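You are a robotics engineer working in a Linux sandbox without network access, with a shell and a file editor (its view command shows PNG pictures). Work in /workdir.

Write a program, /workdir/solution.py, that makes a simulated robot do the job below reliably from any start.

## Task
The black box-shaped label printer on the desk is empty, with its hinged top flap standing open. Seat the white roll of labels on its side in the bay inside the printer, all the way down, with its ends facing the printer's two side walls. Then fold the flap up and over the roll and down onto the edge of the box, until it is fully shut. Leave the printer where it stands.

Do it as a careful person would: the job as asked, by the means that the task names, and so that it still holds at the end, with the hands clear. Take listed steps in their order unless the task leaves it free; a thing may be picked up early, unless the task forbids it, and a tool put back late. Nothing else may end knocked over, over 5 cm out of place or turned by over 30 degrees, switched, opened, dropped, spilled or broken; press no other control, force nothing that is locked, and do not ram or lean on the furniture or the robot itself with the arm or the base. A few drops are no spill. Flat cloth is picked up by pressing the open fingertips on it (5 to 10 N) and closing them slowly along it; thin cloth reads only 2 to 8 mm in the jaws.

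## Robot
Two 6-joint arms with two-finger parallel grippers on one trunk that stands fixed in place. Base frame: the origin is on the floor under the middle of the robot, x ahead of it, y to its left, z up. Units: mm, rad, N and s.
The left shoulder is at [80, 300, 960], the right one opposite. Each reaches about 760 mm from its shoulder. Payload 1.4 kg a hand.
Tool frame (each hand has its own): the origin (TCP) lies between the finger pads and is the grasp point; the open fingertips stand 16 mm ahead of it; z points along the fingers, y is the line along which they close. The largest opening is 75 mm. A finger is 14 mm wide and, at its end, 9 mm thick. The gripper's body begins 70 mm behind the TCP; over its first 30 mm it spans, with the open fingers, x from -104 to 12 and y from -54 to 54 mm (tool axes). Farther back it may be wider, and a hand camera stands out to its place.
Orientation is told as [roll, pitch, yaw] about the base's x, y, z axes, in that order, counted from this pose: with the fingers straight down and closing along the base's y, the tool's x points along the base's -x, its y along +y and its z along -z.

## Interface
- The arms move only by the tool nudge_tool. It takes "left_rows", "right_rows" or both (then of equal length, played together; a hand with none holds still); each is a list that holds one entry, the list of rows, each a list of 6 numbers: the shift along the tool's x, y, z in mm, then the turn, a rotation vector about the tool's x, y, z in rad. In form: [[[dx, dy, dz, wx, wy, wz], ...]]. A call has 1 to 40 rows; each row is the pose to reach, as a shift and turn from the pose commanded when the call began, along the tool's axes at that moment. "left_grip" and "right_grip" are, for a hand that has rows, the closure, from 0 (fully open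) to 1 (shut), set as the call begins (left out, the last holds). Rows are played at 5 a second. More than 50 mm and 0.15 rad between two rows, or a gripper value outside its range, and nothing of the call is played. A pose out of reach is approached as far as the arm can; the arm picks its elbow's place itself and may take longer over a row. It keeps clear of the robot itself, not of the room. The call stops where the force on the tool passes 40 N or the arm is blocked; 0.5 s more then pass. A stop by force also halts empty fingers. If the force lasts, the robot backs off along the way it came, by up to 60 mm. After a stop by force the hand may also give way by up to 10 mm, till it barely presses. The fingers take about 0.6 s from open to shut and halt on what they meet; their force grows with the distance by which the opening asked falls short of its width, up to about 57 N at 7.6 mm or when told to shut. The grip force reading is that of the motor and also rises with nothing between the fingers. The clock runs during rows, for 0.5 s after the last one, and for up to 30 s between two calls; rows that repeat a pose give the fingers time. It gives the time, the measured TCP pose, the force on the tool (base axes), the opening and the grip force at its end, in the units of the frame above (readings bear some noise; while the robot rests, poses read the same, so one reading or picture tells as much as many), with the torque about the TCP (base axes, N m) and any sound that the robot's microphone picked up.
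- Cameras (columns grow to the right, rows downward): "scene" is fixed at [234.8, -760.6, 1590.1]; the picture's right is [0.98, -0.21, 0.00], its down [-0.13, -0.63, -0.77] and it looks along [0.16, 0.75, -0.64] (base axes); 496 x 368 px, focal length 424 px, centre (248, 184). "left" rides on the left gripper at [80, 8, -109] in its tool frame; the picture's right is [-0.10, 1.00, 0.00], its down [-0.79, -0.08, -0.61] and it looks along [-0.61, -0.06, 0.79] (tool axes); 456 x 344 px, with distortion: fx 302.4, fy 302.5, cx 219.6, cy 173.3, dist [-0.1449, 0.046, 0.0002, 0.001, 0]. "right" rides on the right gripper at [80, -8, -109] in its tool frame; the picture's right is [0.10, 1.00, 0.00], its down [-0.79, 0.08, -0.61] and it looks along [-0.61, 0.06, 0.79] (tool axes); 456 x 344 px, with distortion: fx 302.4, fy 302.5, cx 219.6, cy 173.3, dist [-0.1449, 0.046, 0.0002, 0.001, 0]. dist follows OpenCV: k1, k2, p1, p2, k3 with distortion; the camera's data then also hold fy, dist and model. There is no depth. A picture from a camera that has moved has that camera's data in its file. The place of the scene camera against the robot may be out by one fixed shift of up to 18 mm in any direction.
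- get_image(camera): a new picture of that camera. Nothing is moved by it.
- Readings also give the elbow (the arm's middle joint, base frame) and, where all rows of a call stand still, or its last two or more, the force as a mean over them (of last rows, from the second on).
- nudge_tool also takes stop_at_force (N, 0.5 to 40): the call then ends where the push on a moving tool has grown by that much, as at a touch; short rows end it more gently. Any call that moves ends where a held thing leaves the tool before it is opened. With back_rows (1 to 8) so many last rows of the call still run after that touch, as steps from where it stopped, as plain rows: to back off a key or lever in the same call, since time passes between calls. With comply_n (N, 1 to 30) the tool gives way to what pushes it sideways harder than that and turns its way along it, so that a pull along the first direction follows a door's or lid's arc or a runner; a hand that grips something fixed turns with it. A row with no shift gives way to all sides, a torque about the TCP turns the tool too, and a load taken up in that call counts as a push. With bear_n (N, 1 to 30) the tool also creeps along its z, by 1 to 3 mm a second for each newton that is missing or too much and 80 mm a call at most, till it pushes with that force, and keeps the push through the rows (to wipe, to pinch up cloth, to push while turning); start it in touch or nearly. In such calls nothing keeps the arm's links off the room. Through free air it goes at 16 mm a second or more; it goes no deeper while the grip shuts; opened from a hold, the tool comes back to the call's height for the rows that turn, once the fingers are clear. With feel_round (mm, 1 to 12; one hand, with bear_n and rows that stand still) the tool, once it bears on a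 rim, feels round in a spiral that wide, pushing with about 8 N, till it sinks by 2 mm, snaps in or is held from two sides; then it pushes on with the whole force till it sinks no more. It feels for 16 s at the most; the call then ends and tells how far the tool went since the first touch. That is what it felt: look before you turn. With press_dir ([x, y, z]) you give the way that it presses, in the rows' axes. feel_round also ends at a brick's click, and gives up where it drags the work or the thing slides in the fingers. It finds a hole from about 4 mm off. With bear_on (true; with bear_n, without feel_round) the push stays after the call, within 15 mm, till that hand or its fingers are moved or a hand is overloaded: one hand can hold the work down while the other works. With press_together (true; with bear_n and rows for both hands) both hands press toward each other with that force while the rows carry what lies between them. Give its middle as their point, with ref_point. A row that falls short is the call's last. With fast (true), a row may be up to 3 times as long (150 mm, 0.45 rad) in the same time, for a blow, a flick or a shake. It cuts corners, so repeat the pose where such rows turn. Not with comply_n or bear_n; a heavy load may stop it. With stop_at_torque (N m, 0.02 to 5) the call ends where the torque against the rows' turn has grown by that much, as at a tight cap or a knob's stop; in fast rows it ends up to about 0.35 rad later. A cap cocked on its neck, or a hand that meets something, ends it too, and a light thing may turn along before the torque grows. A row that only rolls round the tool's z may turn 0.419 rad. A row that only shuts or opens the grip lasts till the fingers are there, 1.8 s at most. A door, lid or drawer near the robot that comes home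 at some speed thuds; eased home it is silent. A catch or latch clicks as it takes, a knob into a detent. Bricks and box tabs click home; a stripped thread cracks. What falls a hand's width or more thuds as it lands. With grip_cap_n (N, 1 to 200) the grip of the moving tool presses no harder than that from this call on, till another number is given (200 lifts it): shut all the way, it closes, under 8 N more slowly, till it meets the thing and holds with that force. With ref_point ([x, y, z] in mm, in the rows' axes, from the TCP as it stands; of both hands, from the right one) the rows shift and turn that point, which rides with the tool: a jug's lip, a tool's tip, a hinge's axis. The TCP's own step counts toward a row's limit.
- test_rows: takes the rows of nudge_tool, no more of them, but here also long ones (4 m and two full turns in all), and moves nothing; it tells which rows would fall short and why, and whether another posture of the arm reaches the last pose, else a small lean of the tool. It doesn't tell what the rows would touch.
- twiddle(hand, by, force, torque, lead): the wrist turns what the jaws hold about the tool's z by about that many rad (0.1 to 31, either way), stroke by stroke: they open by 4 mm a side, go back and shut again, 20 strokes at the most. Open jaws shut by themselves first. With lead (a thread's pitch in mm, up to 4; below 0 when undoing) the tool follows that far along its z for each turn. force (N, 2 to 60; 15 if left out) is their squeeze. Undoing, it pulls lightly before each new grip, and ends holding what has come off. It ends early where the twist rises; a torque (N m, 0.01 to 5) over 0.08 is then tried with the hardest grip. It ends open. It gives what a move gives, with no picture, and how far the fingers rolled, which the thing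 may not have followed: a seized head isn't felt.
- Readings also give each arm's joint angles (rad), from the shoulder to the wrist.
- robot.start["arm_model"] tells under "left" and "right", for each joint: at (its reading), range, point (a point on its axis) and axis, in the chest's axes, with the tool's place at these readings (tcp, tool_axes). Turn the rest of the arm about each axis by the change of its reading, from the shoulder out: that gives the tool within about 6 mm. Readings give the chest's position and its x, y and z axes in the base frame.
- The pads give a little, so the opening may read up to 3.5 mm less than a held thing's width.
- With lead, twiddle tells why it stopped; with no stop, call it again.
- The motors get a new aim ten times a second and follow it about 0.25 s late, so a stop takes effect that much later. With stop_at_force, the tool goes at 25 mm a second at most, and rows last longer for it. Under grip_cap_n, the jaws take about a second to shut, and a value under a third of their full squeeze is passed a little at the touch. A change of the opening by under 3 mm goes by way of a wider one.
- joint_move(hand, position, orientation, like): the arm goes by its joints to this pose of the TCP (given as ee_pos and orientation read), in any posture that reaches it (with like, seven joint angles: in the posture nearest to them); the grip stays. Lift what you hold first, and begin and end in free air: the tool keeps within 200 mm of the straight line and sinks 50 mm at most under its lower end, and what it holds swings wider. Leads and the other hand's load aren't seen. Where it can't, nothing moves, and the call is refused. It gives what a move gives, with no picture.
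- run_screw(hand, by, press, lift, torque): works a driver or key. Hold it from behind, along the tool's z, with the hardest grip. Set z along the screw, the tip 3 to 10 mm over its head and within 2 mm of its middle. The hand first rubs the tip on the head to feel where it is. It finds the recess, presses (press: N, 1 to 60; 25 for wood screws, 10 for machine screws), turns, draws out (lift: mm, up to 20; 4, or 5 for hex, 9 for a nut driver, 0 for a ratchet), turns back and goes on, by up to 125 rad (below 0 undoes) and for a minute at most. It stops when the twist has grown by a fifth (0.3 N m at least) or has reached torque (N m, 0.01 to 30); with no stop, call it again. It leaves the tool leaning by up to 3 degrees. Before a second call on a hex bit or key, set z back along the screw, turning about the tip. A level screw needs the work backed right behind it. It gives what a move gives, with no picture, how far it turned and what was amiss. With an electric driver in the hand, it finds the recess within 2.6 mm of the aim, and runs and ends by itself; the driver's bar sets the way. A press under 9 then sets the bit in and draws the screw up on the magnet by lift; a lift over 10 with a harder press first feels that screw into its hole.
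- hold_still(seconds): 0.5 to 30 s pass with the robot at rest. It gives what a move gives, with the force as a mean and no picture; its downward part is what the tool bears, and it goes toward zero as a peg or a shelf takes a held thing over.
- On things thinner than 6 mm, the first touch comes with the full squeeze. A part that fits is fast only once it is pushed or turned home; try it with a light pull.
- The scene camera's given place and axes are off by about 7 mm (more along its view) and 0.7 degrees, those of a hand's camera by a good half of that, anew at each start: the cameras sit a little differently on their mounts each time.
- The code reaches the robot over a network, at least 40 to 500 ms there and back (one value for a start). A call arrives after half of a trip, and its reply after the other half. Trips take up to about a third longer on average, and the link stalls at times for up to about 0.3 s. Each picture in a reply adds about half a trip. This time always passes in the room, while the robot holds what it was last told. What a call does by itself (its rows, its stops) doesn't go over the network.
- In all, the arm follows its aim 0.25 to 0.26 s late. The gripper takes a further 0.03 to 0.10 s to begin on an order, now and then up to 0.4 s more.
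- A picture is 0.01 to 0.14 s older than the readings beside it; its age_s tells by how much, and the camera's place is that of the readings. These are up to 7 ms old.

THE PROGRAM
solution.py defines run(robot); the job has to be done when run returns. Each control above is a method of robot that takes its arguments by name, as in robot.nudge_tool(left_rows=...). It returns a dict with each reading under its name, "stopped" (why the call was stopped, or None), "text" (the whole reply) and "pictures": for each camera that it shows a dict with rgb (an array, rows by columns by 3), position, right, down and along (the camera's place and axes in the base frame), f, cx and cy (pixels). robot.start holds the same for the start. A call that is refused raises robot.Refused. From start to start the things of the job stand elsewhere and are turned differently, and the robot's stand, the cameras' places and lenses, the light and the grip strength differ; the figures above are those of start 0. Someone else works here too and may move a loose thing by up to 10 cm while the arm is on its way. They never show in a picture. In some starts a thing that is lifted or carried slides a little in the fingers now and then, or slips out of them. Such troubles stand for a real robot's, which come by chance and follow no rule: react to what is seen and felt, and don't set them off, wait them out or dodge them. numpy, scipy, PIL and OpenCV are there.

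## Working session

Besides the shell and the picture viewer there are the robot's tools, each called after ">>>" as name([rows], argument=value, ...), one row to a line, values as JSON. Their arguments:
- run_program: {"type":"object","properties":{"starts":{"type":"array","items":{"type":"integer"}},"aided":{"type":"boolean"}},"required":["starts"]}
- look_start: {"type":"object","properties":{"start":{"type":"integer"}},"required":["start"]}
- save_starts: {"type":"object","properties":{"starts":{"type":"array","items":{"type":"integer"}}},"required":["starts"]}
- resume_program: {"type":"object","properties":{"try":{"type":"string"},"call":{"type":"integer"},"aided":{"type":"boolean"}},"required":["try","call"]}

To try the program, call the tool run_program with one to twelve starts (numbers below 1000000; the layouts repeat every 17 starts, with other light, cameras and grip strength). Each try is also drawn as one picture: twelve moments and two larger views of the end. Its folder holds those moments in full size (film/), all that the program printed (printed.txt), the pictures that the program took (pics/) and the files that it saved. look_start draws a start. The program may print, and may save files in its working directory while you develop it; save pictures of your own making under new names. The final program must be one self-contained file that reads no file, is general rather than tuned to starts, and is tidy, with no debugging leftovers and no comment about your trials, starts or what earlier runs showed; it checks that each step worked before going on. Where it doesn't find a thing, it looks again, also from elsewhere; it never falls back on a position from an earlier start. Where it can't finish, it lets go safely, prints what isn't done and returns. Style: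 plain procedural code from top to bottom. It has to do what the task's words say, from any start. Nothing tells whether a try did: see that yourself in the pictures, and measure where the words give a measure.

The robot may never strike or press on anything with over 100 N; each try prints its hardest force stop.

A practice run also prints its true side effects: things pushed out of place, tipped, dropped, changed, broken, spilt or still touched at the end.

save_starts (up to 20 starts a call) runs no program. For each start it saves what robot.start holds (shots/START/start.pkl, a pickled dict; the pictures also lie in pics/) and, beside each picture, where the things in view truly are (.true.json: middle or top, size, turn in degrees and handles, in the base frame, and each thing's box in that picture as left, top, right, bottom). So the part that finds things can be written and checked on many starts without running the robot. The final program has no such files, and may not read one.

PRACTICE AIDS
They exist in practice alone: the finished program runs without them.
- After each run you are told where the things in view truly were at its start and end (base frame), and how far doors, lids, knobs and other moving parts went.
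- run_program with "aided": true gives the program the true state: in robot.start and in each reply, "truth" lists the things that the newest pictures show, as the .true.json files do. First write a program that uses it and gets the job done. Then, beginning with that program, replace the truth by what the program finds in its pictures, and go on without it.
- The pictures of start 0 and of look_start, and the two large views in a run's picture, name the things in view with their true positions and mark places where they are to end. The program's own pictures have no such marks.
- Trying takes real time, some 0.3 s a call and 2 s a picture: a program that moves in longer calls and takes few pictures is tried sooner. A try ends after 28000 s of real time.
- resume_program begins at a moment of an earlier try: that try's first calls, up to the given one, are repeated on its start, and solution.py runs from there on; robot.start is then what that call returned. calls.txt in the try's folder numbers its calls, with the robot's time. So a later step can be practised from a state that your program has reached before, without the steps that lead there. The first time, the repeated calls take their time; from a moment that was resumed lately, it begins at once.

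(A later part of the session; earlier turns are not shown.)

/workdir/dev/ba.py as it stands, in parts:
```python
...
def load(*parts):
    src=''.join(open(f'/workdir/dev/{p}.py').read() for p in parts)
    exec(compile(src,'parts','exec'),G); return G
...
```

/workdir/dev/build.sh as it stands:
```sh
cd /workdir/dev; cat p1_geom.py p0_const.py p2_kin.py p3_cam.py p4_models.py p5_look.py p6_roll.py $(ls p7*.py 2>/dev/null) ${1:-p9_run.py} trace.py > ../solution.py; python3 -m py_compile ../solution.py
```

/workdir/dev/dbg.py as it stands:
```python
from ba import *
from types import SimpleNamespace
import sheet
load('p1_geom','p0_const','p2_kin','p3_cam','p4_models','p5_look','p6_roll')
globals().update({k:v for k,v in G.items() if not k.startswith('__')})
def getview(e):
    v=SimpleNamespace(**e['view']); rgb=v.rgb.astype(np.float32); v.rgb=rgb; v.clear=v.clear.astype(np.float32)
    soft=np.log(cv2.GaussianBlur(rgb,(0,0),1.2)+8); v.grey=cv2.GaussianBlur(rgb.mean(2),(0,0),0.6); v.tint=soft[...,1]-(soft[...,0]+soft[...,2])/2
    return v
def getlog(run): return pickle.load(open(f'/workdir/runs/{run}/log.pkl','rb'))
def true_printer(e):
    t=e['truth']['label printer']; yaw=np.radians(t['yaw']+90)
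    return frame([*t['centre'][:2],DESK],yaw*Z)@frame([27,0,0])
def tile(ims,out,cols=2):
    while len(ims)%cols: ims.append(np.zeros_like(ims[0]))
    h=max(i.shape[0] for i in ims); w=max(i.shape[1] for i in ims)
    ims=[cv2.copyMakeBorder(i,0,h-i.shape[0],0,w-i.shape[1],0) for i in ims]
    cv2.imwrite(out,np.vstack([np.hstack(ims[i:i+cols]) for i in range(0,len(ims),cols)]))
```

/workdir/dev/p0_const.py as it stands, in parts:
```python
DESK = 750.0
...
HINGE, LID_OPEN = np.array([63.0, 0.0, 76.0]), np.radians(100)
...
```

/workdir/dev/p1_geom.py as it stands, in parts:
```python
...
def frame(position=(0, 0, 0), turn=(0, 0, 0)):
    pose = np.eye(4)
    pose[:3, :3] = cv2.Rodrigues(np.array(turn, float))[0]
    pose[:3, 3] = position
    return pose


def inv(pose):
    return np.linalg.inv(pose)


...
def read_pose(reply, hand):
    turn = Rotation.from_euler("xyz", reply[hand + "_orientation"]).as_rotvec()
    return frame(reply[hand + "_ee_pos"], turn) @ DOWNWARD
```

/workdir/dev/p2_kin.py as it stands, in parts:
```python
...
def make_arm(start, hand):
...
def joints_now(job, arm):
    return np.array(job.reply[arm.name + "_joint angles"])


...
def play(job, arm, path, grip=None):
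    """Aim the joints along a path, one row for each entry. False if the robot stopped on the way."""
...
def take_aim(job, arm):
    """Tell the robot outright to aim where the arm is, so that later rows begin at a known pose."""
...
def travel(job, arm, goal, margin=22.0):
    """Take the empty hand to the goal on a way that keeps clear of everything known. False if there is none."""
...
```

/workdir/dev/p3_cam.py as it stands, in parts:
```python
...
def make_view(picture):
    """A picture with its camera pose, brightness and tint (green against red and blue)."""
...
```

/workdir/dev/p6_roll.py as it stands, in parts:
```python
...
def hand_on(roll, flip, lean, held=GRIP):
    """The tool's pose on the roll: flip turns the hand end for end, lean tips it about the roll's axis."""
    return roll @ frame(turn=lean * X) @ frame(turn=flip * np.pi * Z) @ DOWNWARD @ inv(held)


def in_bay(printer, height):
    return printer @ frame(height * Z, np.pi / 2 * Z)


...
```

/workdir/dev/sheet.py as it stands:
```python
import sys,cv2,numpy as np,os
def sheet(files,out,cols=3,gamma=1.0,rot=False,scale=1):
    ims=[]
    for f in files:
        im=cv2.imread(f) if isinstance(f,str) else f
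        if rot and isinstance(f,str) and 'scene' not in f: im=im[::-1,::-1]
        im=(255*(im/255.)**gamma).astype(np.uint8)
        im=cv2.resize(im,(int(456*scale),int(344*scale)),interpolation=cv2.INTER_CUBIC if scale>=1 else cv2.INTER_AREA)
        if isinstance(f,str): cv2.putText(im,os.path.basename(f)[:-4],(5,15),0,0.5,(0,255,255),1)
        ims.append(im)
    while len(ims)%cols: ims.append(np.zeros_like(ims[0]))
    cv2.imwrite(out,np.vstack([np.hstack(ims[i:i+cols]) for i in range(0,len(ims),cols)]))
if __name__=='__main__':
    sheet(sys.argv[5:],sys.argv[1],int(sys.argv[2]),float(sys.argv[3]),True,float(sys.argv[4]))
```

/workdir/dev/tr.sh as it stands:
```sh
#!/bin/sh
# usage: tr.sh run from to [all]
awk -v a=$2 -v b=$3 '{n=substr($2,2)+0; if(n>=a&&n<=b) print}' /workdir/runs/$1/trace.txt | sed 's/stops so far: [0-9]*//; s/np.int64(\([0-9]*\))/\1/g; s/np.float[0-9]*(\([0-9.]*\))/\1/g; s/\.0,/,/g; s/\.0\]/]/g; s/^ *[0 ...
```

View /tmp/a.png

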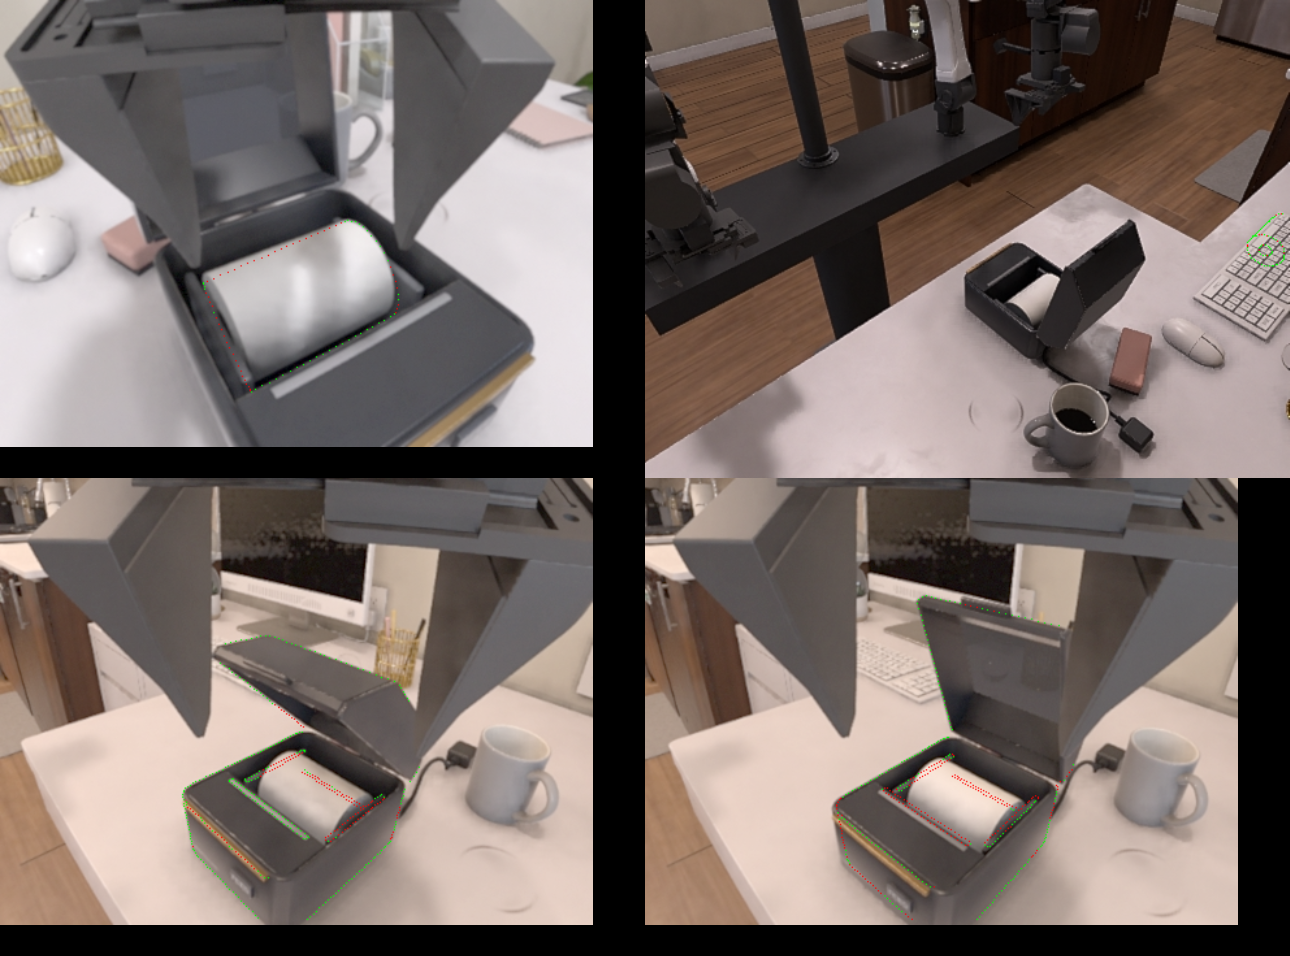

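```bash
cd /workdir/dev; cat > t2_run.py <<'EOF'

def run(robot):
    job = SimpleNamespace(robot=robot, reply=robot.start, printer=None, lid=LID_OPEN, roll=None, roll_known=False,
                          scene_fix=np.eye(4), arms=[make_arm(robot.start, hand) for hand in ("left", "right")])
    arm = job.arms[0]
    take_aim(job, arm)
    goal = hand_on(in_bay(frame([520, 330, DESK], 0.4 * Z), 130), 0, -0.2)
    travel(job, arm, goal)
    base = arm.aim.copy()
    out = open("exp.txt", "w")
    def show(tag):
        print(tag, np.round(1000 * (arm.aim - base))[[0, 1, 3, 4, 5, 6]].astype(int).tolist(), np.round(1000 * (joints_now(job, arm) - base))[[0, 1, 3, 4, 5, 6]].astype(int).tolist(), file=out)
    D = np.array([0.002, 0.005, 0, 0.005, 0.004, 0.003, 0.003])
    k = 0
    for way, count in ((1, 12), (-1, 20), (1, 8)):
        for _ in range(count):
            k += way
            play(job, arm, np.linspace(arm.aim, base + k * D, 3)[1:]); show("step")
    S = np.array([0.02, 0.06, 0, -0.06, 0.05, 0.03, 0.03])
    for rows in (2, 2, 4, 4, 8, 8, 8):
        for shift in (0, 1):
            end = base + shift * D
            play(job, arm, np.vstack([np.linspace(arm.aim, end - S, 4)[1:], np.linspace(end - S, end, rows + 1)])); show(f"appr{rows}")
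    for rep in range(3):
        for shift in (0, 1, -1):
            end = base + shift * D
            amp = np.array([0.008, 0.035, 0, 0.035, 0.025, 0.015, 0.015])
            n = (8, 12, 20)[rep]
            seq = [end + amp * (-1) ** (i // (1 + (rep == 2))) * (1 - i / n) for i in range(n + 1)]
            play(job, arm, np.array(seq)); show(f"dither{n}")
    out.close()
EOF
sh build.sh t2_run.py
```

```text
(no output)
```

>>> run_program(starts=[4])

```text
start 4: the program crashed; ended at 97 s after 57 calls; force stops 0; side effects: none; picture: runs/010_start4/film.png
truly, at the start (base frame, mm): label roll middle [601.0, -143.0, 785.0], turned 117.0 degrees; label printer roll bay top [585.0, 130.0, 758.0], turned -90.0 degrees; label printer lid middle [693.0, 130.0, 906.0], turned to 100.0 degrees (shut 0.0, open 100.0); label feed button middle [468.0, 102.0, 790.0], slid to -0.0 (shut 0.0, open 2.0); label printer middle [558.0, 130.0, 787.0], turned -90.0 degrees; middle desk drawer middle [550.0, 225.0, 654.0], slid to 0.0 (shut 0.0, open 320.0); right desk drawer middle [550.0, -404.0, 654.0], slid to 0.0 (shut 0.0, open 320.0); whiteboard eraser middle [760.0, 175.0, 764.0], turned -66.0 degrees; rubber stamp middle [700.0, -550.0, 789.0], turned -55.0 degrees; notebook middle [770.0, -410.0, 756.0], turned -99.0 degrees; label printer cord middle [732.0, 79.0, 760.0]; stapler arm middle [816.0, -211.0, 791.0], turned to -0.0 degrees (shut 0.0, open 9.0)
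truly, at the end (base frame, mm): label roll middle [601.0, -143.0, 785.0], turned 117.0 degrees; label printer roll bay top [585.0, 130.0, 758.0], turned -90.0 degrees; label printer lid middle [693.0, 130.0, 906.0], turned to 100.0 degrees (shut 0.0, open 100.0); label printer middle [558.0, 130.0, 787.0], turned -90.0 degrees; label feed button middle [468.0, 102.0, 790.0], slid to -0.0 (shut 0.0, open 2.0); middle desk drawer middle [550.0, 225.0, 654.0], slid to 0.0 (shut 0.0, open 320.0); right desk drawer middle [550.0, -404.0, 654.0], slid to 0.0 (shut 0.0, open 320.0); whiteboard eraser middle [760.0, 175.0, 764.0], turned -66.0 degrees; label printer cord middle [732.0, 79.0, 760.0]; print key middle [774.0, 589.0, 761.0], slid to -0.0 (shut 0.0, open 2.0); m key middle [794.0, 589.0, 761.0], slid to -0.0 (shut 0.0, open 2.0); rubber stamp middle [700.0, -550.0, 789.0], turned -55.0 degrees; notebook middle [770.0, -410.0, 756.0], turned -99.0 degrees; n key middle [794.0, 609.0, 761.0], slid to -0.0 (shut 0.0, open 2.0); keyboard middle [825.0, 580.0, 754.0], turned -90.0 degrees; j key middle [815.0, 599.0, 761.0], slid to -0.0 (shut 0.0, open 2.0)
truly, parts that move: label printer lid turns from 0 (shut) to 100 (open) degrees: 100 at the start, 100 to 100 on the way, 100 at the end; label feed button slides from 0 (shut) to 2 (open) mm: -0 at the start, -0 to -0 on the way, -0 at the end; middle desk drawer slides from 0 (shut) to 320 (open) mm: 0 at the start, 0 to 0 on the way, 0 at the end; right desk drawer slides from 0 (shut) to 320 (open) mm: 0 at the start, 0 to 0 on the way, 0 at the end; stapler arm turns from 0 (shut) to 9 (open) degrees: -0 at the start, -0 to -0 on the way, -0 at the end; print key slides from 0 (shut) to 2 (open) mm: -0 at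 the start, -0 to -0 on the way, -0 at the end; m key slides from 0 (shut) to 2 (open) mm: -0 at the start, -0 to -0 on the way, -0 at the end; n key slides from 0 (shut) to 2 (open) mm: -0 at the start, -0 to -0 on the way, -0 at the end
Traceback (most recent call last):
  File "solution.py", line 1344, in run
    try: _run(_Rob(robot))
         ~~~~^^^^^^^^^^^^^
  File "solution.py", line 1304, in run
    play(job, arm, np.array(seq)); show(f"dither{n}")
    ~~~~^^^^^^^^^^^^^^^^^^^^^^^^^
  File "solution.py", line 221, in play
    job.reply = job.robot.nudge_tool(**{arm.name + "_rows": [rows]}, **closure)
                ~~~~~~~~~~~~~~~~~~~~^^^^^^^^^^^^^^^^^^^^^^^^^^^^^^^^^^^^^^^^^^^
  File "solution.py", line 1338, in f
    o=getattr(s.r,k)(*a,**kw); _TR['n']=_TR.get('n',0)+1; _TR['truth']=o.get('truth'); return o
Refused: row 2 steps farther than a row can; nothing moved
```

```bash
cd /workdir/runs/010_start4; cat exp.txt | sed 's/,//g'
```

```text
step [2 5 5 4 3 3] [-2 -6 8 4 -3 -2]
step [4 10 10 8 6 6] [-2 -1 15 -1 -3 -2]
step [6 15 15 12 9 9] [0 5 16 6 6 7]
step [8 20 20 16 12 12] [2 8 20 11 7 7]
step [10 25 25 20 15 15] [2 12 29 13 6 7]
step [12 30 30 24 18 18] [4 15 30 20 7 7]
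step [14 35 35 28 21 21] [7 22 39 23 16 16]
step [16 40 40 32 24 24] [12 29 39 28 18 18]
step [18 45 45 36 27 27] [16 33 53 28 25 26]
step [20 50 50 40 30 30] [16 36 58 34 25 26]
step [22 55 55 44 33 33] [18 50 57 44 25 28]
step [24 60 60 48 36 36] [21 50 57 46 32 28]
step [22 55 55 44 33 33] [21 50 57 46 30 31]
step [20 50 50 40 30 30] [19 50 48 48 30 31]
step [18 45 45 36 27 27] [18 48 46 35 30 31]
step [16 40 40 32 24 24] [18 48 44 35 30 28]
step [14 35 35 28 21 21] [18 48 39 32 30 28]
step [12 30 30 24 18 18] [16 47 36 28 28 23]
step [10 25 25 20 15 15] [14 41 32 20 20 21]
step [8 20 20 16 12 12] [11 34 27 16 18 19]
step [6 15 15 12 9 9] [7 27 16 14 18 11]
step [4 10 10 8 6 6] [7 27 6 18 18 11]
step [2 5 5 4 3 3] [4 19 2 9 6 11]
step [0 0 0 0 0 0] [2 17 1 6 4 2]
step [-2 -5 -5 -4 -3 -3] [2 13 -1 2 2 2]
step [-4 -10 -10 -8 -6 -6] [0 5 -6 -10 -1 2]
step [-6 -15 -15 -12 -9 -9] [-2 3 -6 -12 -3 -2]
step [-8 -20 -20 -16 -12 -12] [-2 -4 -13 -12 -5 -2]
step [-10 -25 -25 -20 -15 -15] [-7 -7 -24 -14 -10 -12]
step [-12 -30 -30 -24 -18 -18] [-9 -13 -29 -15 -12 -12]
step [-14 -35 -35 -28 -21 -21] [-10 -14 -43 -17 -17 -19]
step [-16 -40 -40 -32 -24 -24] [-14 -21 -41 -28 -19 -19]
step [-14 -35 -35 -28 -21 -21] [-14 -25 -36 -31 -19 -19]
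step [-12 -30 -30 -24 -18 -18] [-10 -25 -34 -29 -19 -19]
step [-10 -25 -25 -20 -15 -15] [-10 -25 -25 -24 -19 -19]
step [-8 -20 -20 -16 -12 -12] [-9 -25 -24 -17 -15 -14]
step [-6 -15 -15 -12 -9 -9] [-10 -23 -17 -19 -17 -14]
step [-4 -10 -10 -8 -6 -6] [-7 -20 -15 -14 -12 -9]
step [-2 -5 -5 -4 -3 -3] [-7 -16 -10 -8 -10 -7]
step [0 0 0 0 0 0] [-3 -11 2 -1 -7 -2]
appr2 [0 0 0 0 0 0] [-7 -9 13 -10 -7 -5]
appr2 [2 5 5 4 3 3] [-5 -11 18 -8 -1 0]
appr2 [0 0 0 0 0 0] [-3 -9 8 -7 -3 -2]
appr2 [2 5 5 4 3 3] [-5 -7 13 -5 -3 -9]
appr4 [0 0 0 0 0 0] [-3 -11 15 -12 -3 -9]
appr4 [2 5 5 4 3 3] [-2 -9 20 -8 -1 -3]
appr4 [0 0 0 0 0 0] [-2 -7 6 -7 -3 0]
appr4 [2 5 5 4 3 3] [0 -4 13 0 4 2]
appr8 [0 0 0 0 0 0] [-5 -18 16 -10 -7 -9]
appr8 [2 5 5 4 3 3] [-2 -2 8 4 -1 -2]
appr8 [0 0 0 0 0 0] [-5 -13 11 -8 -3 -7]
appr8 [2 5 5 4 3 3] [-3 -4 11 -5 -3 -3]
appr8 [0 0 0 0 0 0] [-3 -9 4 0 -7 -3]
appr8 [2 5 5 4 3 3] [-2 -7 15 -3 0 2]
```

```bash
cd /workdir; dev/tr.sh 009_start4 21 62 all
```

```text
#21 look - pic6 TRUE roll [601, -143, 785] 117.0 0 prn [558, 130, 787] -90.0 lid 100.0
#21 roll - fit=[sh 0.87 n 133 wh 0.95 shown 1.00 (611.0 -133.9 781.2 yaw 118.6 up 0.2)]
#22 play r (583.3 -144.0 881.9 yaw 118.6 up 0.7) F [6.6, 0.6, 1.2] w 74.8 lag [3, -57, 93, -59, -4, 7] 
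#23 look r pic7 TRUE roll [601, -143, 785] 117.0 0 prn [558, 130, 787] -90.0 lid 100.0
#23 roll r fit=[sh 0.07 n 125 wh 0.33 shown 1.00 (625.0 -131.3 780.5 yaw 135.2 up 0.2)]
#24 play r (256.7 -337.1 958.1 yaw 179.7 up -4.4) F [-1.6, 0.5, -3.1] w 74.8 lag [-12, -19, -16, 13, 1, -19] 
#25 look - pic8 TRUE roll [601, -143, 785] 117.0 0 prn [558, 130, 787] -90.0 lid 100.0
#25 roll - fit=[sh 0.87 n 133 wh 0.95 shown 1.00 (610.9 -133.8 781.2 yaw 118.6 up 0.2)]
#26 play r (589.8 -153.4 892.2 yaw -61.4 up -0.2) F [-4.9, -2.1, -0.5] w 74.8 lag [5, 13, -9, 5, -5, -3] 
#27 look r pic9 TRUE roll [601, -143, 785] 117.0 0 prn [558, 130, 787] -90.0 lid 100.0
#27 roll r fit=[sh 0.80 n 132 wh 0.87 shown 1.00 (612.0 -128.8 784.5 yaw 118.9 up 0.3)]
#28 play r (601.7 -139.7 843.5 yaw -61.0 up -0.4) F [-5.5, -2.1, 0.5] w 74.8 lag [4, 7, 8, -20, -5, 6] 
#29 look r pic10 TRUE roll [642, -204, 785] 121.0 24 prn [558, 130, 787] -90.0 lid 100.0
#29 roll r fit=[sh 0.08 n 131 wh 0.32 shown 1.00 (611.9 -128.8 785.1 yaw 117.8 up 0.4)]
#30 play r (260.4 -339.7 966.4 yaw -179.9 up -6.1) F [3.6, 0.5, 1.8] w 74.8 lag [-5, -5, 6, 4, -7, 1] 
#31 look - pic11 TRUE roll [642, -204, 785] 121.0 24 prn [558, 130, 787] -90.0 lid 100.0
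#31 roll - fit=[sh 0.84 n 133 wh 0.96 shown 1.00 (653.0 -193.2 782.0 yaw 122.4 up 0.2)]
#32 play r (624.4 -198.9 895.0 yaw -59.7 up 8.3) F [6.2, 2, 1.7] w 74.8 lag [4, 16, -7, 4, -5, -6] 
#33 look r pic12 TRUE roll [642, -204, 785] 121.0 24 prn [558, 130, 787] -90.0 lid 100.0
#33 roll r fit=[sh 0.90 n 92 wh 0.82 shown 1.00 (655.4 -189.4 784.9 yaw 122.9 up 0.0)]
#34 play r (639.4 -193.9 840.1 yaw -59.2 up 8.2) F [-5.2, -1.4, 0.7] w 74.8 lag [2, 9, -3, -11, -7, -8] 
#35 play r (640.0 -195.2 841.0 yaw -59.1 up 8.3) F [1.6, 1.2, -0.7] w 74.8 lag [0, -16, 8, -14, -6, -6] 
#36 play r (641.4 -192.7 842.9 yaw -59.2 up 8.2) F [-0.9, -0.1, -0.8] w 74.8 lag [2, -6, -12, 4, -4, 1] 
#37 look r pic13 TRUE roll [642, -204, 785] 121.0 24 prn [558, 130, 787] -90.0 lid 100.0
#37 roll r fit=[sh 0.78 n 92 wh 0.83 shown 1.00 (657.2 -187.6 784.7 yaw 122.9 up 0.2)]
#38 play r (644.3 -192.0 843.8 yaw -59.2 up 8.3) F [6.6, 2.6, 1.3] w 74.8 lag [1, 9, -9, 6, -4, 3] 
#39 look r pic14 TRUE roll [642, -204, 785] 121.0 24 prn [558, 130, 787] -90.0 lid 100.0
#39 roll r fit=[sh 0.85 n 92 wh 0.83 shown 1.00 (657.9 -188.9 786.1 yaw 122.6 up 0.1)]
#40 play r (654.0 -192.5 824.4 yaw -59.6 up 8.4) F [-0.1, 1.4, 1.2] w 74.8 lag [-3, 22, -13, 6, -3, 1] 
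#41 play r (653.3 -195.1 781.8 yaw -59.0 up 7.7) F [2.1, 0.7, 1.9] w 74.8 lag [-4, -12, 33, -33, -3, -5] 
#42 play r (664.3 -191.8 796.2 yaw -59.4 up 8.6) F [-6, -1.1, 0.3] w 74.8 lag [-5, -17, 22, -10, -2, 7] 
#43 play r (662.7 -192.6 796.6 yaw -59.6 up 8.5) F [-4.3, -1.8, 1.8] w 74.8 lag [-6, 16, 5, 10, 7, 7] 
#44 play r (661.8 -193.3 793.0 yaw -59.6 up 8.5) F [-12.8, -2.8, 1.7] w 74.8 lag [-4, 39, -38, 48, 7, 7] 
#45 play r (649.5 -195.1 769.4 yaw -58.9 up 7.4) F [8.5, 2.3, -1.7] w 74.8 lag [-3, -38, 49, -20, 5, 6] 
#46 look r pic15 TRUE roll [642, -205, 785] 122.0 27 prn [558, 130, 787] -90.0 lid 100.0
#46 held r fit=[sh 0.86 n 57] held=(-1.5 -2.5 1.3 yaw -0.1 up 9.0)
#47 play r (658.5 -193.6 780.7 yaw -59.4 up 8.5) F [4.06, 0.96, 0.09] w 68.8 lag [-3, -17, 37, 13, -2, 6] 
#48 play r (651.4 -196.0 818.5 yaw -59.6 up 8.7) F [-14.4, -4.7, -2.1] w 68.8 lag [-1, 22, -37, 17, 3, 5] 
#49 look r pic16 TRUE roll [601, -218, 789] 121.0 20 prn [558, 130, 787] -90.0 lid 100.0
#49 held r fit=[sh 0.85 n 45] held=(0.8 -0.0 -5.8 yaw -0.0 up 8.8)
#49 carry r levels=[1, 1, 1, 1, 1, 1, 1, 1, 1, 0, 0, 0, 0, 0, 0] needed=16 gap=20.62
#50 play r (605.8 -145.3 801.2 yaw -140.7 up -19.8) F [1.6, 1, -1.1] w 68.8 lag [0, -9, -7, -10, -4, 8] 
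#51 play r (568.7 -92.9 802.9 yaw 133.1 up 1.6) F [-9.4, -2.2, -0.5] w 68.8 lag [1, -21, 28, -26, -21, 9] 
#52 play r (517.0 -14.2 802.7 yaw 106.4 up 8.6) F [-11.4, -6.5, -2.4] w 68.8 lag [9, 14, -27, 18, 0, 3] 
#53 look r pic17 TRUE roll [488, -36, 792] -76.0 9 prn [558, 130, 787] -90.0 lid 100.0
#53 held r fit=[sh 0.81 n 45] held=(0.8 0.1 -5.6 yaw -0.2 up 8.2)
#54 play r (506.7 -13.5 779.6 yaw 106.7 up 7.5) F [-1.3, -2.3, -0.7] w 68.8 lag [7, -5, 11, -23, -5, 6] 
#55 play r (507.9 -12.7 783.4 yaw 106.6 up 8.0) F [6.4, 3.3, -4.6] w 68.8 lag [4, -27, -19, -3, -16, 3] 
#56 play r (506.7 -16.7 782.3 yaw 106.6 up 7.0) F [-1.4, -0.5, -0.5] w 68.8 lag [-1, 7, -29, 3, -12, -2] 
#57 play r (514.0 -10.9 793.1 yaw 106.8 up 8.2) F [1.8, 0.5, -2.6] w 68.8 lag [1, -21, -7, -11, -18, 7] 
#58 play r (512.5 -10.6 783.0 yaw 106.7 up 8.4) F [-3.8, -2.5, 3.1] w 68.8 lag [2, 14, 4, -26, -18, 5] 
#59 play r (515.4 -9.1 783.6 yaw 106.8 up 8.5) F [-1.97, -1.07, 2.02] w 75.0 lag [2, 14, 4, -12, -16, 5] 
#60 play r (514.6 -9.9 807.4 yaw 107.0 up 8.8) F [-0.2, 0.9, -2.6] w 75.0 lag [-2, -25, 13, -8, -11, -5] 
#61 play r (510.0 -19.7 848.9 yaw 107.1 up 8.7) F [2.5, 2.3, -1] w 75.0 lag [-3, -19, 4, -1, -7, -1] 
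#62 play r (260.4 -340.0 964.8 yaw 180.0 up -5.7) F [2.2, 0.8, 1] w 75.0 lag [-5, -10, 3, 8, 1, -7] 
```

```bash
cd /workdir; cat > /tmp/a.py <<'EOF'
import sys,json; sys.path.insert(0,'/workdir/dev')
from dbg import *
for run,sn in (('009_start4',4),('009_start3',3)):
    L=getlog(run); s=pickle.load(open(f'/workdir/shots/{sn}/start.pkl','rb'))
    files=sorted(f for f in glob.glob(f'/workdir/runs/{run}/pics/*.json') if 'scene' not in f and '000_' not in f and 'true' not in f)[2:]
    H=[e for e in L if e['hand']!='scene']
    for e,f in list(zip(H,files))[:26]:
        d=json.load(open(f)); h=e['hand']
        m=inv(read_pose(s,h))@make_view(s['pictures'][h]).pose
        p=(read_pose(e['reply'],h)@m)[:3,3]
        print(run[-1],e['n'],h[0],np.round(np.array(d['position'])-p,1),np.round(e['reply'][h+'_joint angles'],2)[[1,3,4,5,6]])
print(d.keys())
EOF
python3 /tmp/a.py; cd runs/009_start4; ls pics | grep png | sed -n 11,26p | tr '\n' ' '; sed -n 21,24p calls.txt; sed -n 40,50p calls.txt
```

```text
4 11 l [ 0.1 -0.1  0.4] [ 0.55  1.26  1.03  1.57 -0.01]
4 13 l [-0.2 -0.2  0.3] [ 0.61  0.99  1.38  1.57 -0.  ]
4 16 r [-0.8 -0.7 -1.4] [ 0.89  0.74  1.04  1.56 -0.01]
4 18 r [-0.2  0.2 -0.1] [ 0.49  1.36  0.9   1.59 -0.05]
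4 23 r [  0.   -0.1 -13.8] [1.19 0.41 1.41 1.52 1.24]
4 27 r [-0.3 -0.5 -0.4] [ 0.94  0.84  1.18  1.56 -1.75]
4 29 r [ 0.  -0.5  0. ] [ 1.06  0.81  1.1   1.56 -1.75]
4 33 r [ 0.1 -0.7 -0.6] [ 1.01  0.74  1.17  1.67 -1.88]
4 37 r [-0.4 -0.4 -0.4] [ 1.14  0.7   1.08  1.67 -1.89]
4 39 r [-0.  -0.7 -0.5] [ 1.18  0.62  1.13  1.67 -1.89]
4 46 r [4.7 0.3 8.7] [ 1.44  0.37  1.17  1.67 -1.89]
4 49 r [-2.2 -0.5 -8.8] [ 1.24  0.6   1.09  1.68 -1.89]
4 53 r [-2.8  0.1 -2.6] [1.07 0.96 1.04 1.47 1.71]
4 65 l [-0.8 -0.6 -0. ] [ 1.21  0.37  1.37  1.93 -0.48]
4 70 l [-0.4 -0.9  0.4] [ 1.2   0.58  1.16  1.92 -0.51]
4 73 l [-1.  -0.6 -0.1] [ 1.17  0.61  1.14  1.92 -0.51]
4 78 l [-1.1 -1.1 -0.2] [ 1.28  0.58  1.04  1.91 -0.55]
4 81 l [-1.  -1.2  0.1] [ 1.36  0.35  1.23  1.9  -0.55]
4 86 l [-0.2  1.2  0.7] [0.99 0.74 1.22 1.65 1.86]
4 91 l [-1.   0.5  0. ] [1.04 0.72 1.21 1.64 1.87]
4 96 l [-0.9  0.9  0.2] [1.06 0.76 1.2  1.65 1.87]
4 99 l [-1.   0.9  0.4] [1.07 0.68 1.23 1.64 1.87]
4 101 l [-0.9  0.8  0.1] [1.08 0.76 1.16 1.64 1.87]
4 109 l [-0.2 -0.1  0.2] [0.8  1.01 1.02 1.58 0.03]
4 116 r [-0.1  0.1  0.1] [ 0.66  0.84  1.25  1.59 -0.05]
4 128 r [-0.2  0.2  0.1] [ 0.67  0.83  1.26  1.59 -0.04]
3 11 l [ 0.5 -0.   0.3] [ 0.72  0.91  1.35  1.57 -0.01]
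3 13 l [ 0.3  0.1 -0.1] [ 0.52  1.13  1.33  1.59 -0.05]
3 16 r [0.  0.4 0.1] [ 0.8   0.86  1.18  1.57 -0.02]
3 18 r [ 0.3 -0.5  0.1] [ 0.42  1.36  1.07  1.56 -0.03]
3 23 r [0.  0.3 0.1] [ 0.96  0.74  1.44  1.56 -1.74]
3 27 r [ 0.   0.1 -0.2] [ 0.99  0.91  1.24  1.56 -1.76]
3 30 r [ 0.1  0.  -0.1] [ 1.04  1.03  1.07  1.57 -1.76]
3 33 r [-0.1  0.1  0.1] [ 1.02  0.98  1.15  1.57 -1.76]
3 36 r [-0.2  0.5  0.1] [ 0.95  1.1   1.09  1.56 -0.05]
3 46 l [-0.   0.4  0.4] [1.3  0.29 1.39 1.54 1.2 ]
3 51 l [-0.1  1.1 -0. ] [1.32 0.26 1.36 1.54 1.22]
3 56 l [ 0.4  0.4 -0. ] [1.18 0.54 1.2  1.54 1.23]
3 59 l [ 0.1  0.4 -0. ] [1.39 0.32 1.23 1.55 1.23]
3 62 l [ 0.1  0.4 -0.2] [1.29 0.47 1.19 1.55 1.23]
3 66 l [-0.5 -0.6  0.3] [ 1.04  0.72  1.23  1.68 -1.06]
3 71 l [-0.6 -0.8  0.2] [ 1.07  0.66  1.23  1.66 -1.05]
3 76 l [-0.5 -0.6  0.4] [ 1.08  0.67  1.23  1.67 -1.05]
3 81 l [-0.5 -0.7 -0.2] [ 1.09  0.66  1.23  1.66 -1.06]
3 83 l [-0.5 -0.5  0. ] [ 1.1   0.7   1.2   1.66 -1.06]
3 91 l [ 0.  -0.5  0.2] [ 0.66  1.25  0.92  1.59 -0.04]
dict_keys(['position', 'right', 'down', 'along', 'f', 'cx', 'cy', 'fy', 'dist', 'model', 'age_s'])
026_scene.png 027_scene.png 030_right.png 033_scene.png 036_right.png 038_right.png 041_scene.png 044_right.png 048_right.png 051_right.png 060_right.png 063_right.png 069_right.png 081_scene.png 083_left.png 089_left.png 21 39.5 s get_image
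22 44.9 s nudge_tool
23 45.3 s get_image
24 50.2 s nudge_tool
40 85.7 s nudge_tool
41 87.7 s nudge_tool
42 89.0 s nudge_tool
43 90.3 s nudge_tool
44 91.6 s nudge_tool
45 92.9 s nudge_tool
46 93.3 s get_image
47 95.6 s nudge_tool
48 97.7 s nudge_tool
49 98.1 s get_image
50 107.1 s nudge_tool
```

```bash
cd /workdir; cat > solution.py <<'EOF'
import numpy as np
def run(robot):
    print(list(robot.start.keys()))
    for i in range(10):
        r = robot.hold_still(seconds=0.5)
        print(r["time_s"], r["right_ee_pos"], r["right_joint angles"], r["right_wrist_force"])
EOF
cd runs/009_start4; python3 ../../dev/sheet.py /tmp/a.png 3 0.7 0.9 pics/030_right.png pics/036_right.png pics/063_right.png
```

```text
(no output)
```

>>> resume_program(try="009_start4", call=22, aided=true)

```text
start 4: the program ran to its end; ended at 58 s after 10 calls; force stops 0; side effects: none; picture: runs/011_start4/film.png
truly, at the start (base frame, mm): label roll middle [601.0, -143.0, 785.0], turned 117.0 degrees; label printer roll bay top [585.0, 130.0, 758.0], turned -90.0 degrees; label printer lid middle [693.0, 130.0, 906.0], turned to 100.0 degrees (shut 0.0, open 100.0); label feed button middle [468.0, 102.0, 790.0], slid to -0.0 (shut 0.0, open 2.0); label printer middle [558.0, 130.0, 787.0], turned -90.0 degrees; middle desk drawer middle [550.0, 225.0, 654.0], slid to 0.0 (shut 0.0, open 320.0); right desk drawer middle [550.0, -404.0, 654.0], slid to 0.0 (shut 0.0, open 320.0); whiteboard eraser middle [760.0, 175.0, 764.0], turned -66.0 degrees; rubber stamp middle [700.0, -550.0, 789.0], turned -55.0 degrees; notebook middle [770.0, -410.0, 756.0], turned -99.0 degrees; label printer cord middle [732.0, 79.0, 760.0]; stapler arm middle [816.0, -211.0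, 791.0], turned to -0.0 degrees (shut 0.0, open 9.0)
truly, at the end (base frame, mm): label roll middle [642.0, -204.0, 785.0], turned 121.0 degrees; label printer roll bay top [585.0, 130.0, 758.0], turned -90.0 degrees; label printer lid middle [693.0, 130.0, 906.0], turned to 100.0 degrees (shut 0.0, open 100.0); stapler arm middle [816.0, -211.0, 791.0], turned to -0.0 degrees (shut 0.0, open 9.0); mug middle [770.0, -20.0, 797.0], turned -120.0 degrees; stapler middle [815.0, -210.0, 766.0], turned -62.0 degrees; label feed button middle [468.0, 102.0, 790.0], slid to -0.0 (shut 0.0, open 2.0); label printer middle [558.0, 130.0, 787.0], turned -90.0 degrees; label printer cord middle [732.0, 79.0, 760.0]; notebook middle [770.0, -410.0, 756.0], turned -99.0 degrees; label printer plug middle [840.0, 70.0, 762.0], turned -90.0 degrees; whiteboard eraser middle [760.0, 175.0, 764.0], turned -66.0 degrees; rubber stamp middle [700.0, -550.0, 789.0], turned -55.0 degrees; middle desk drawer middle [550.0, 225.0, 654.0], slid to 0.0 (shut 0.0, open 320.0)
truly, parts that move: label printer lid turns from 0 (shut) to 100 (open) degrees: 100 at the start, 100 to 100 on the way, 100 at the end; label feed button slides from 0 (shut) to 2 (open) mm: -0 at the start, -0 to -0 on the way, -0 at the end; middle desk drawer slides from 0 (shut) to 320 (open) mm: 0 at the start, 0 to 0 on the way, 0 at the end; right desk drawer slides from 0 (shut) to 320 (open) mm: 0 at the start, 0 to 0 on the way, 0 at the end; stapler arm turns from 0 (shut) to 9 (open) degrees: -0 at the start, -0 to -0 on the way, -0 at the end
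['stopped', 'text', 'time_s', 'left_ee_pos', 'left_orientation', 'left_wrist_force', 'left_torque', 'left_grip_width', 'left_grip_force', 'left_joint angles', 'left_elbow', 'right_ee_pos', 'right_orientation', 'right_wrist_force', 'right_torque', 'right_grip_width', 'right_grip_force', 'right_joint angles', 'right_elbow', "right joints allow a turn about the tool's z of", 'chest position', 'chest axes', 'truth', 'pictures', 'arm_model']
44.9 [573.2, -157.3, 867.0] [0.178, 1.166, 0.0, 0.482, 1.354, 1.524, 1.239] [12.6, 1.4, 1.2]
46.3 [571.7, -157.4, 865.0] [0.178, 1.166, 0.0, 0.49, 1.354, 1.524, 1.239] [12.3, 1.3, -0.3]
47.7 [571.6, -157.3, 865.1] [0.178, 1.166, 0.0, 0.49, 1.354, 1.524, 1.239] [11.9, 1.5, 0.9]
49.0 [571.6, -157.3, 865.1] [0.178, 1.164, 0.0, 0.492, 1.354, 1.524, 1.239] [12.6, 1.1, 0.7]
50.5 [571.6, -157.2, 865.2] [0.18, 1.164, 0.0, 0.492, 1.354, 1.524, 1.239] [11.6, 1.9, 0.2]
51.8 [571.5, -157.2, 865.3] [0.18, 1.164, 0.0, 0.492, 1.354, 1.524, 1.239] [11.8, 2.1, -0.4]
53.2 [571.5, -157.1, 865.4] [0.18, 1.164, 0.0, 0.492, 1.353, 1.524, 1.239] [11.8, 2.1, -0.3]
54.6 [571.5, -157.1, 865.5] [0.18, 1.164, 0.0, 0.492, 1.353, 1.524, 1.239] [11.0, 1.4, 0.0]
55.9 [571.5, -157.1, 865.5] [0.18, 1.162, 0.0, 0.492, 1.353, 1.524, 1.239] [11.2, 2.0, -0.1]
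57.3 [571.5, -157.1, 865.6] [0.18, 1.162, 0.0, 0.494, 1.353, 1.524, 1.239] [10.8, 1.8, 0.9]
```

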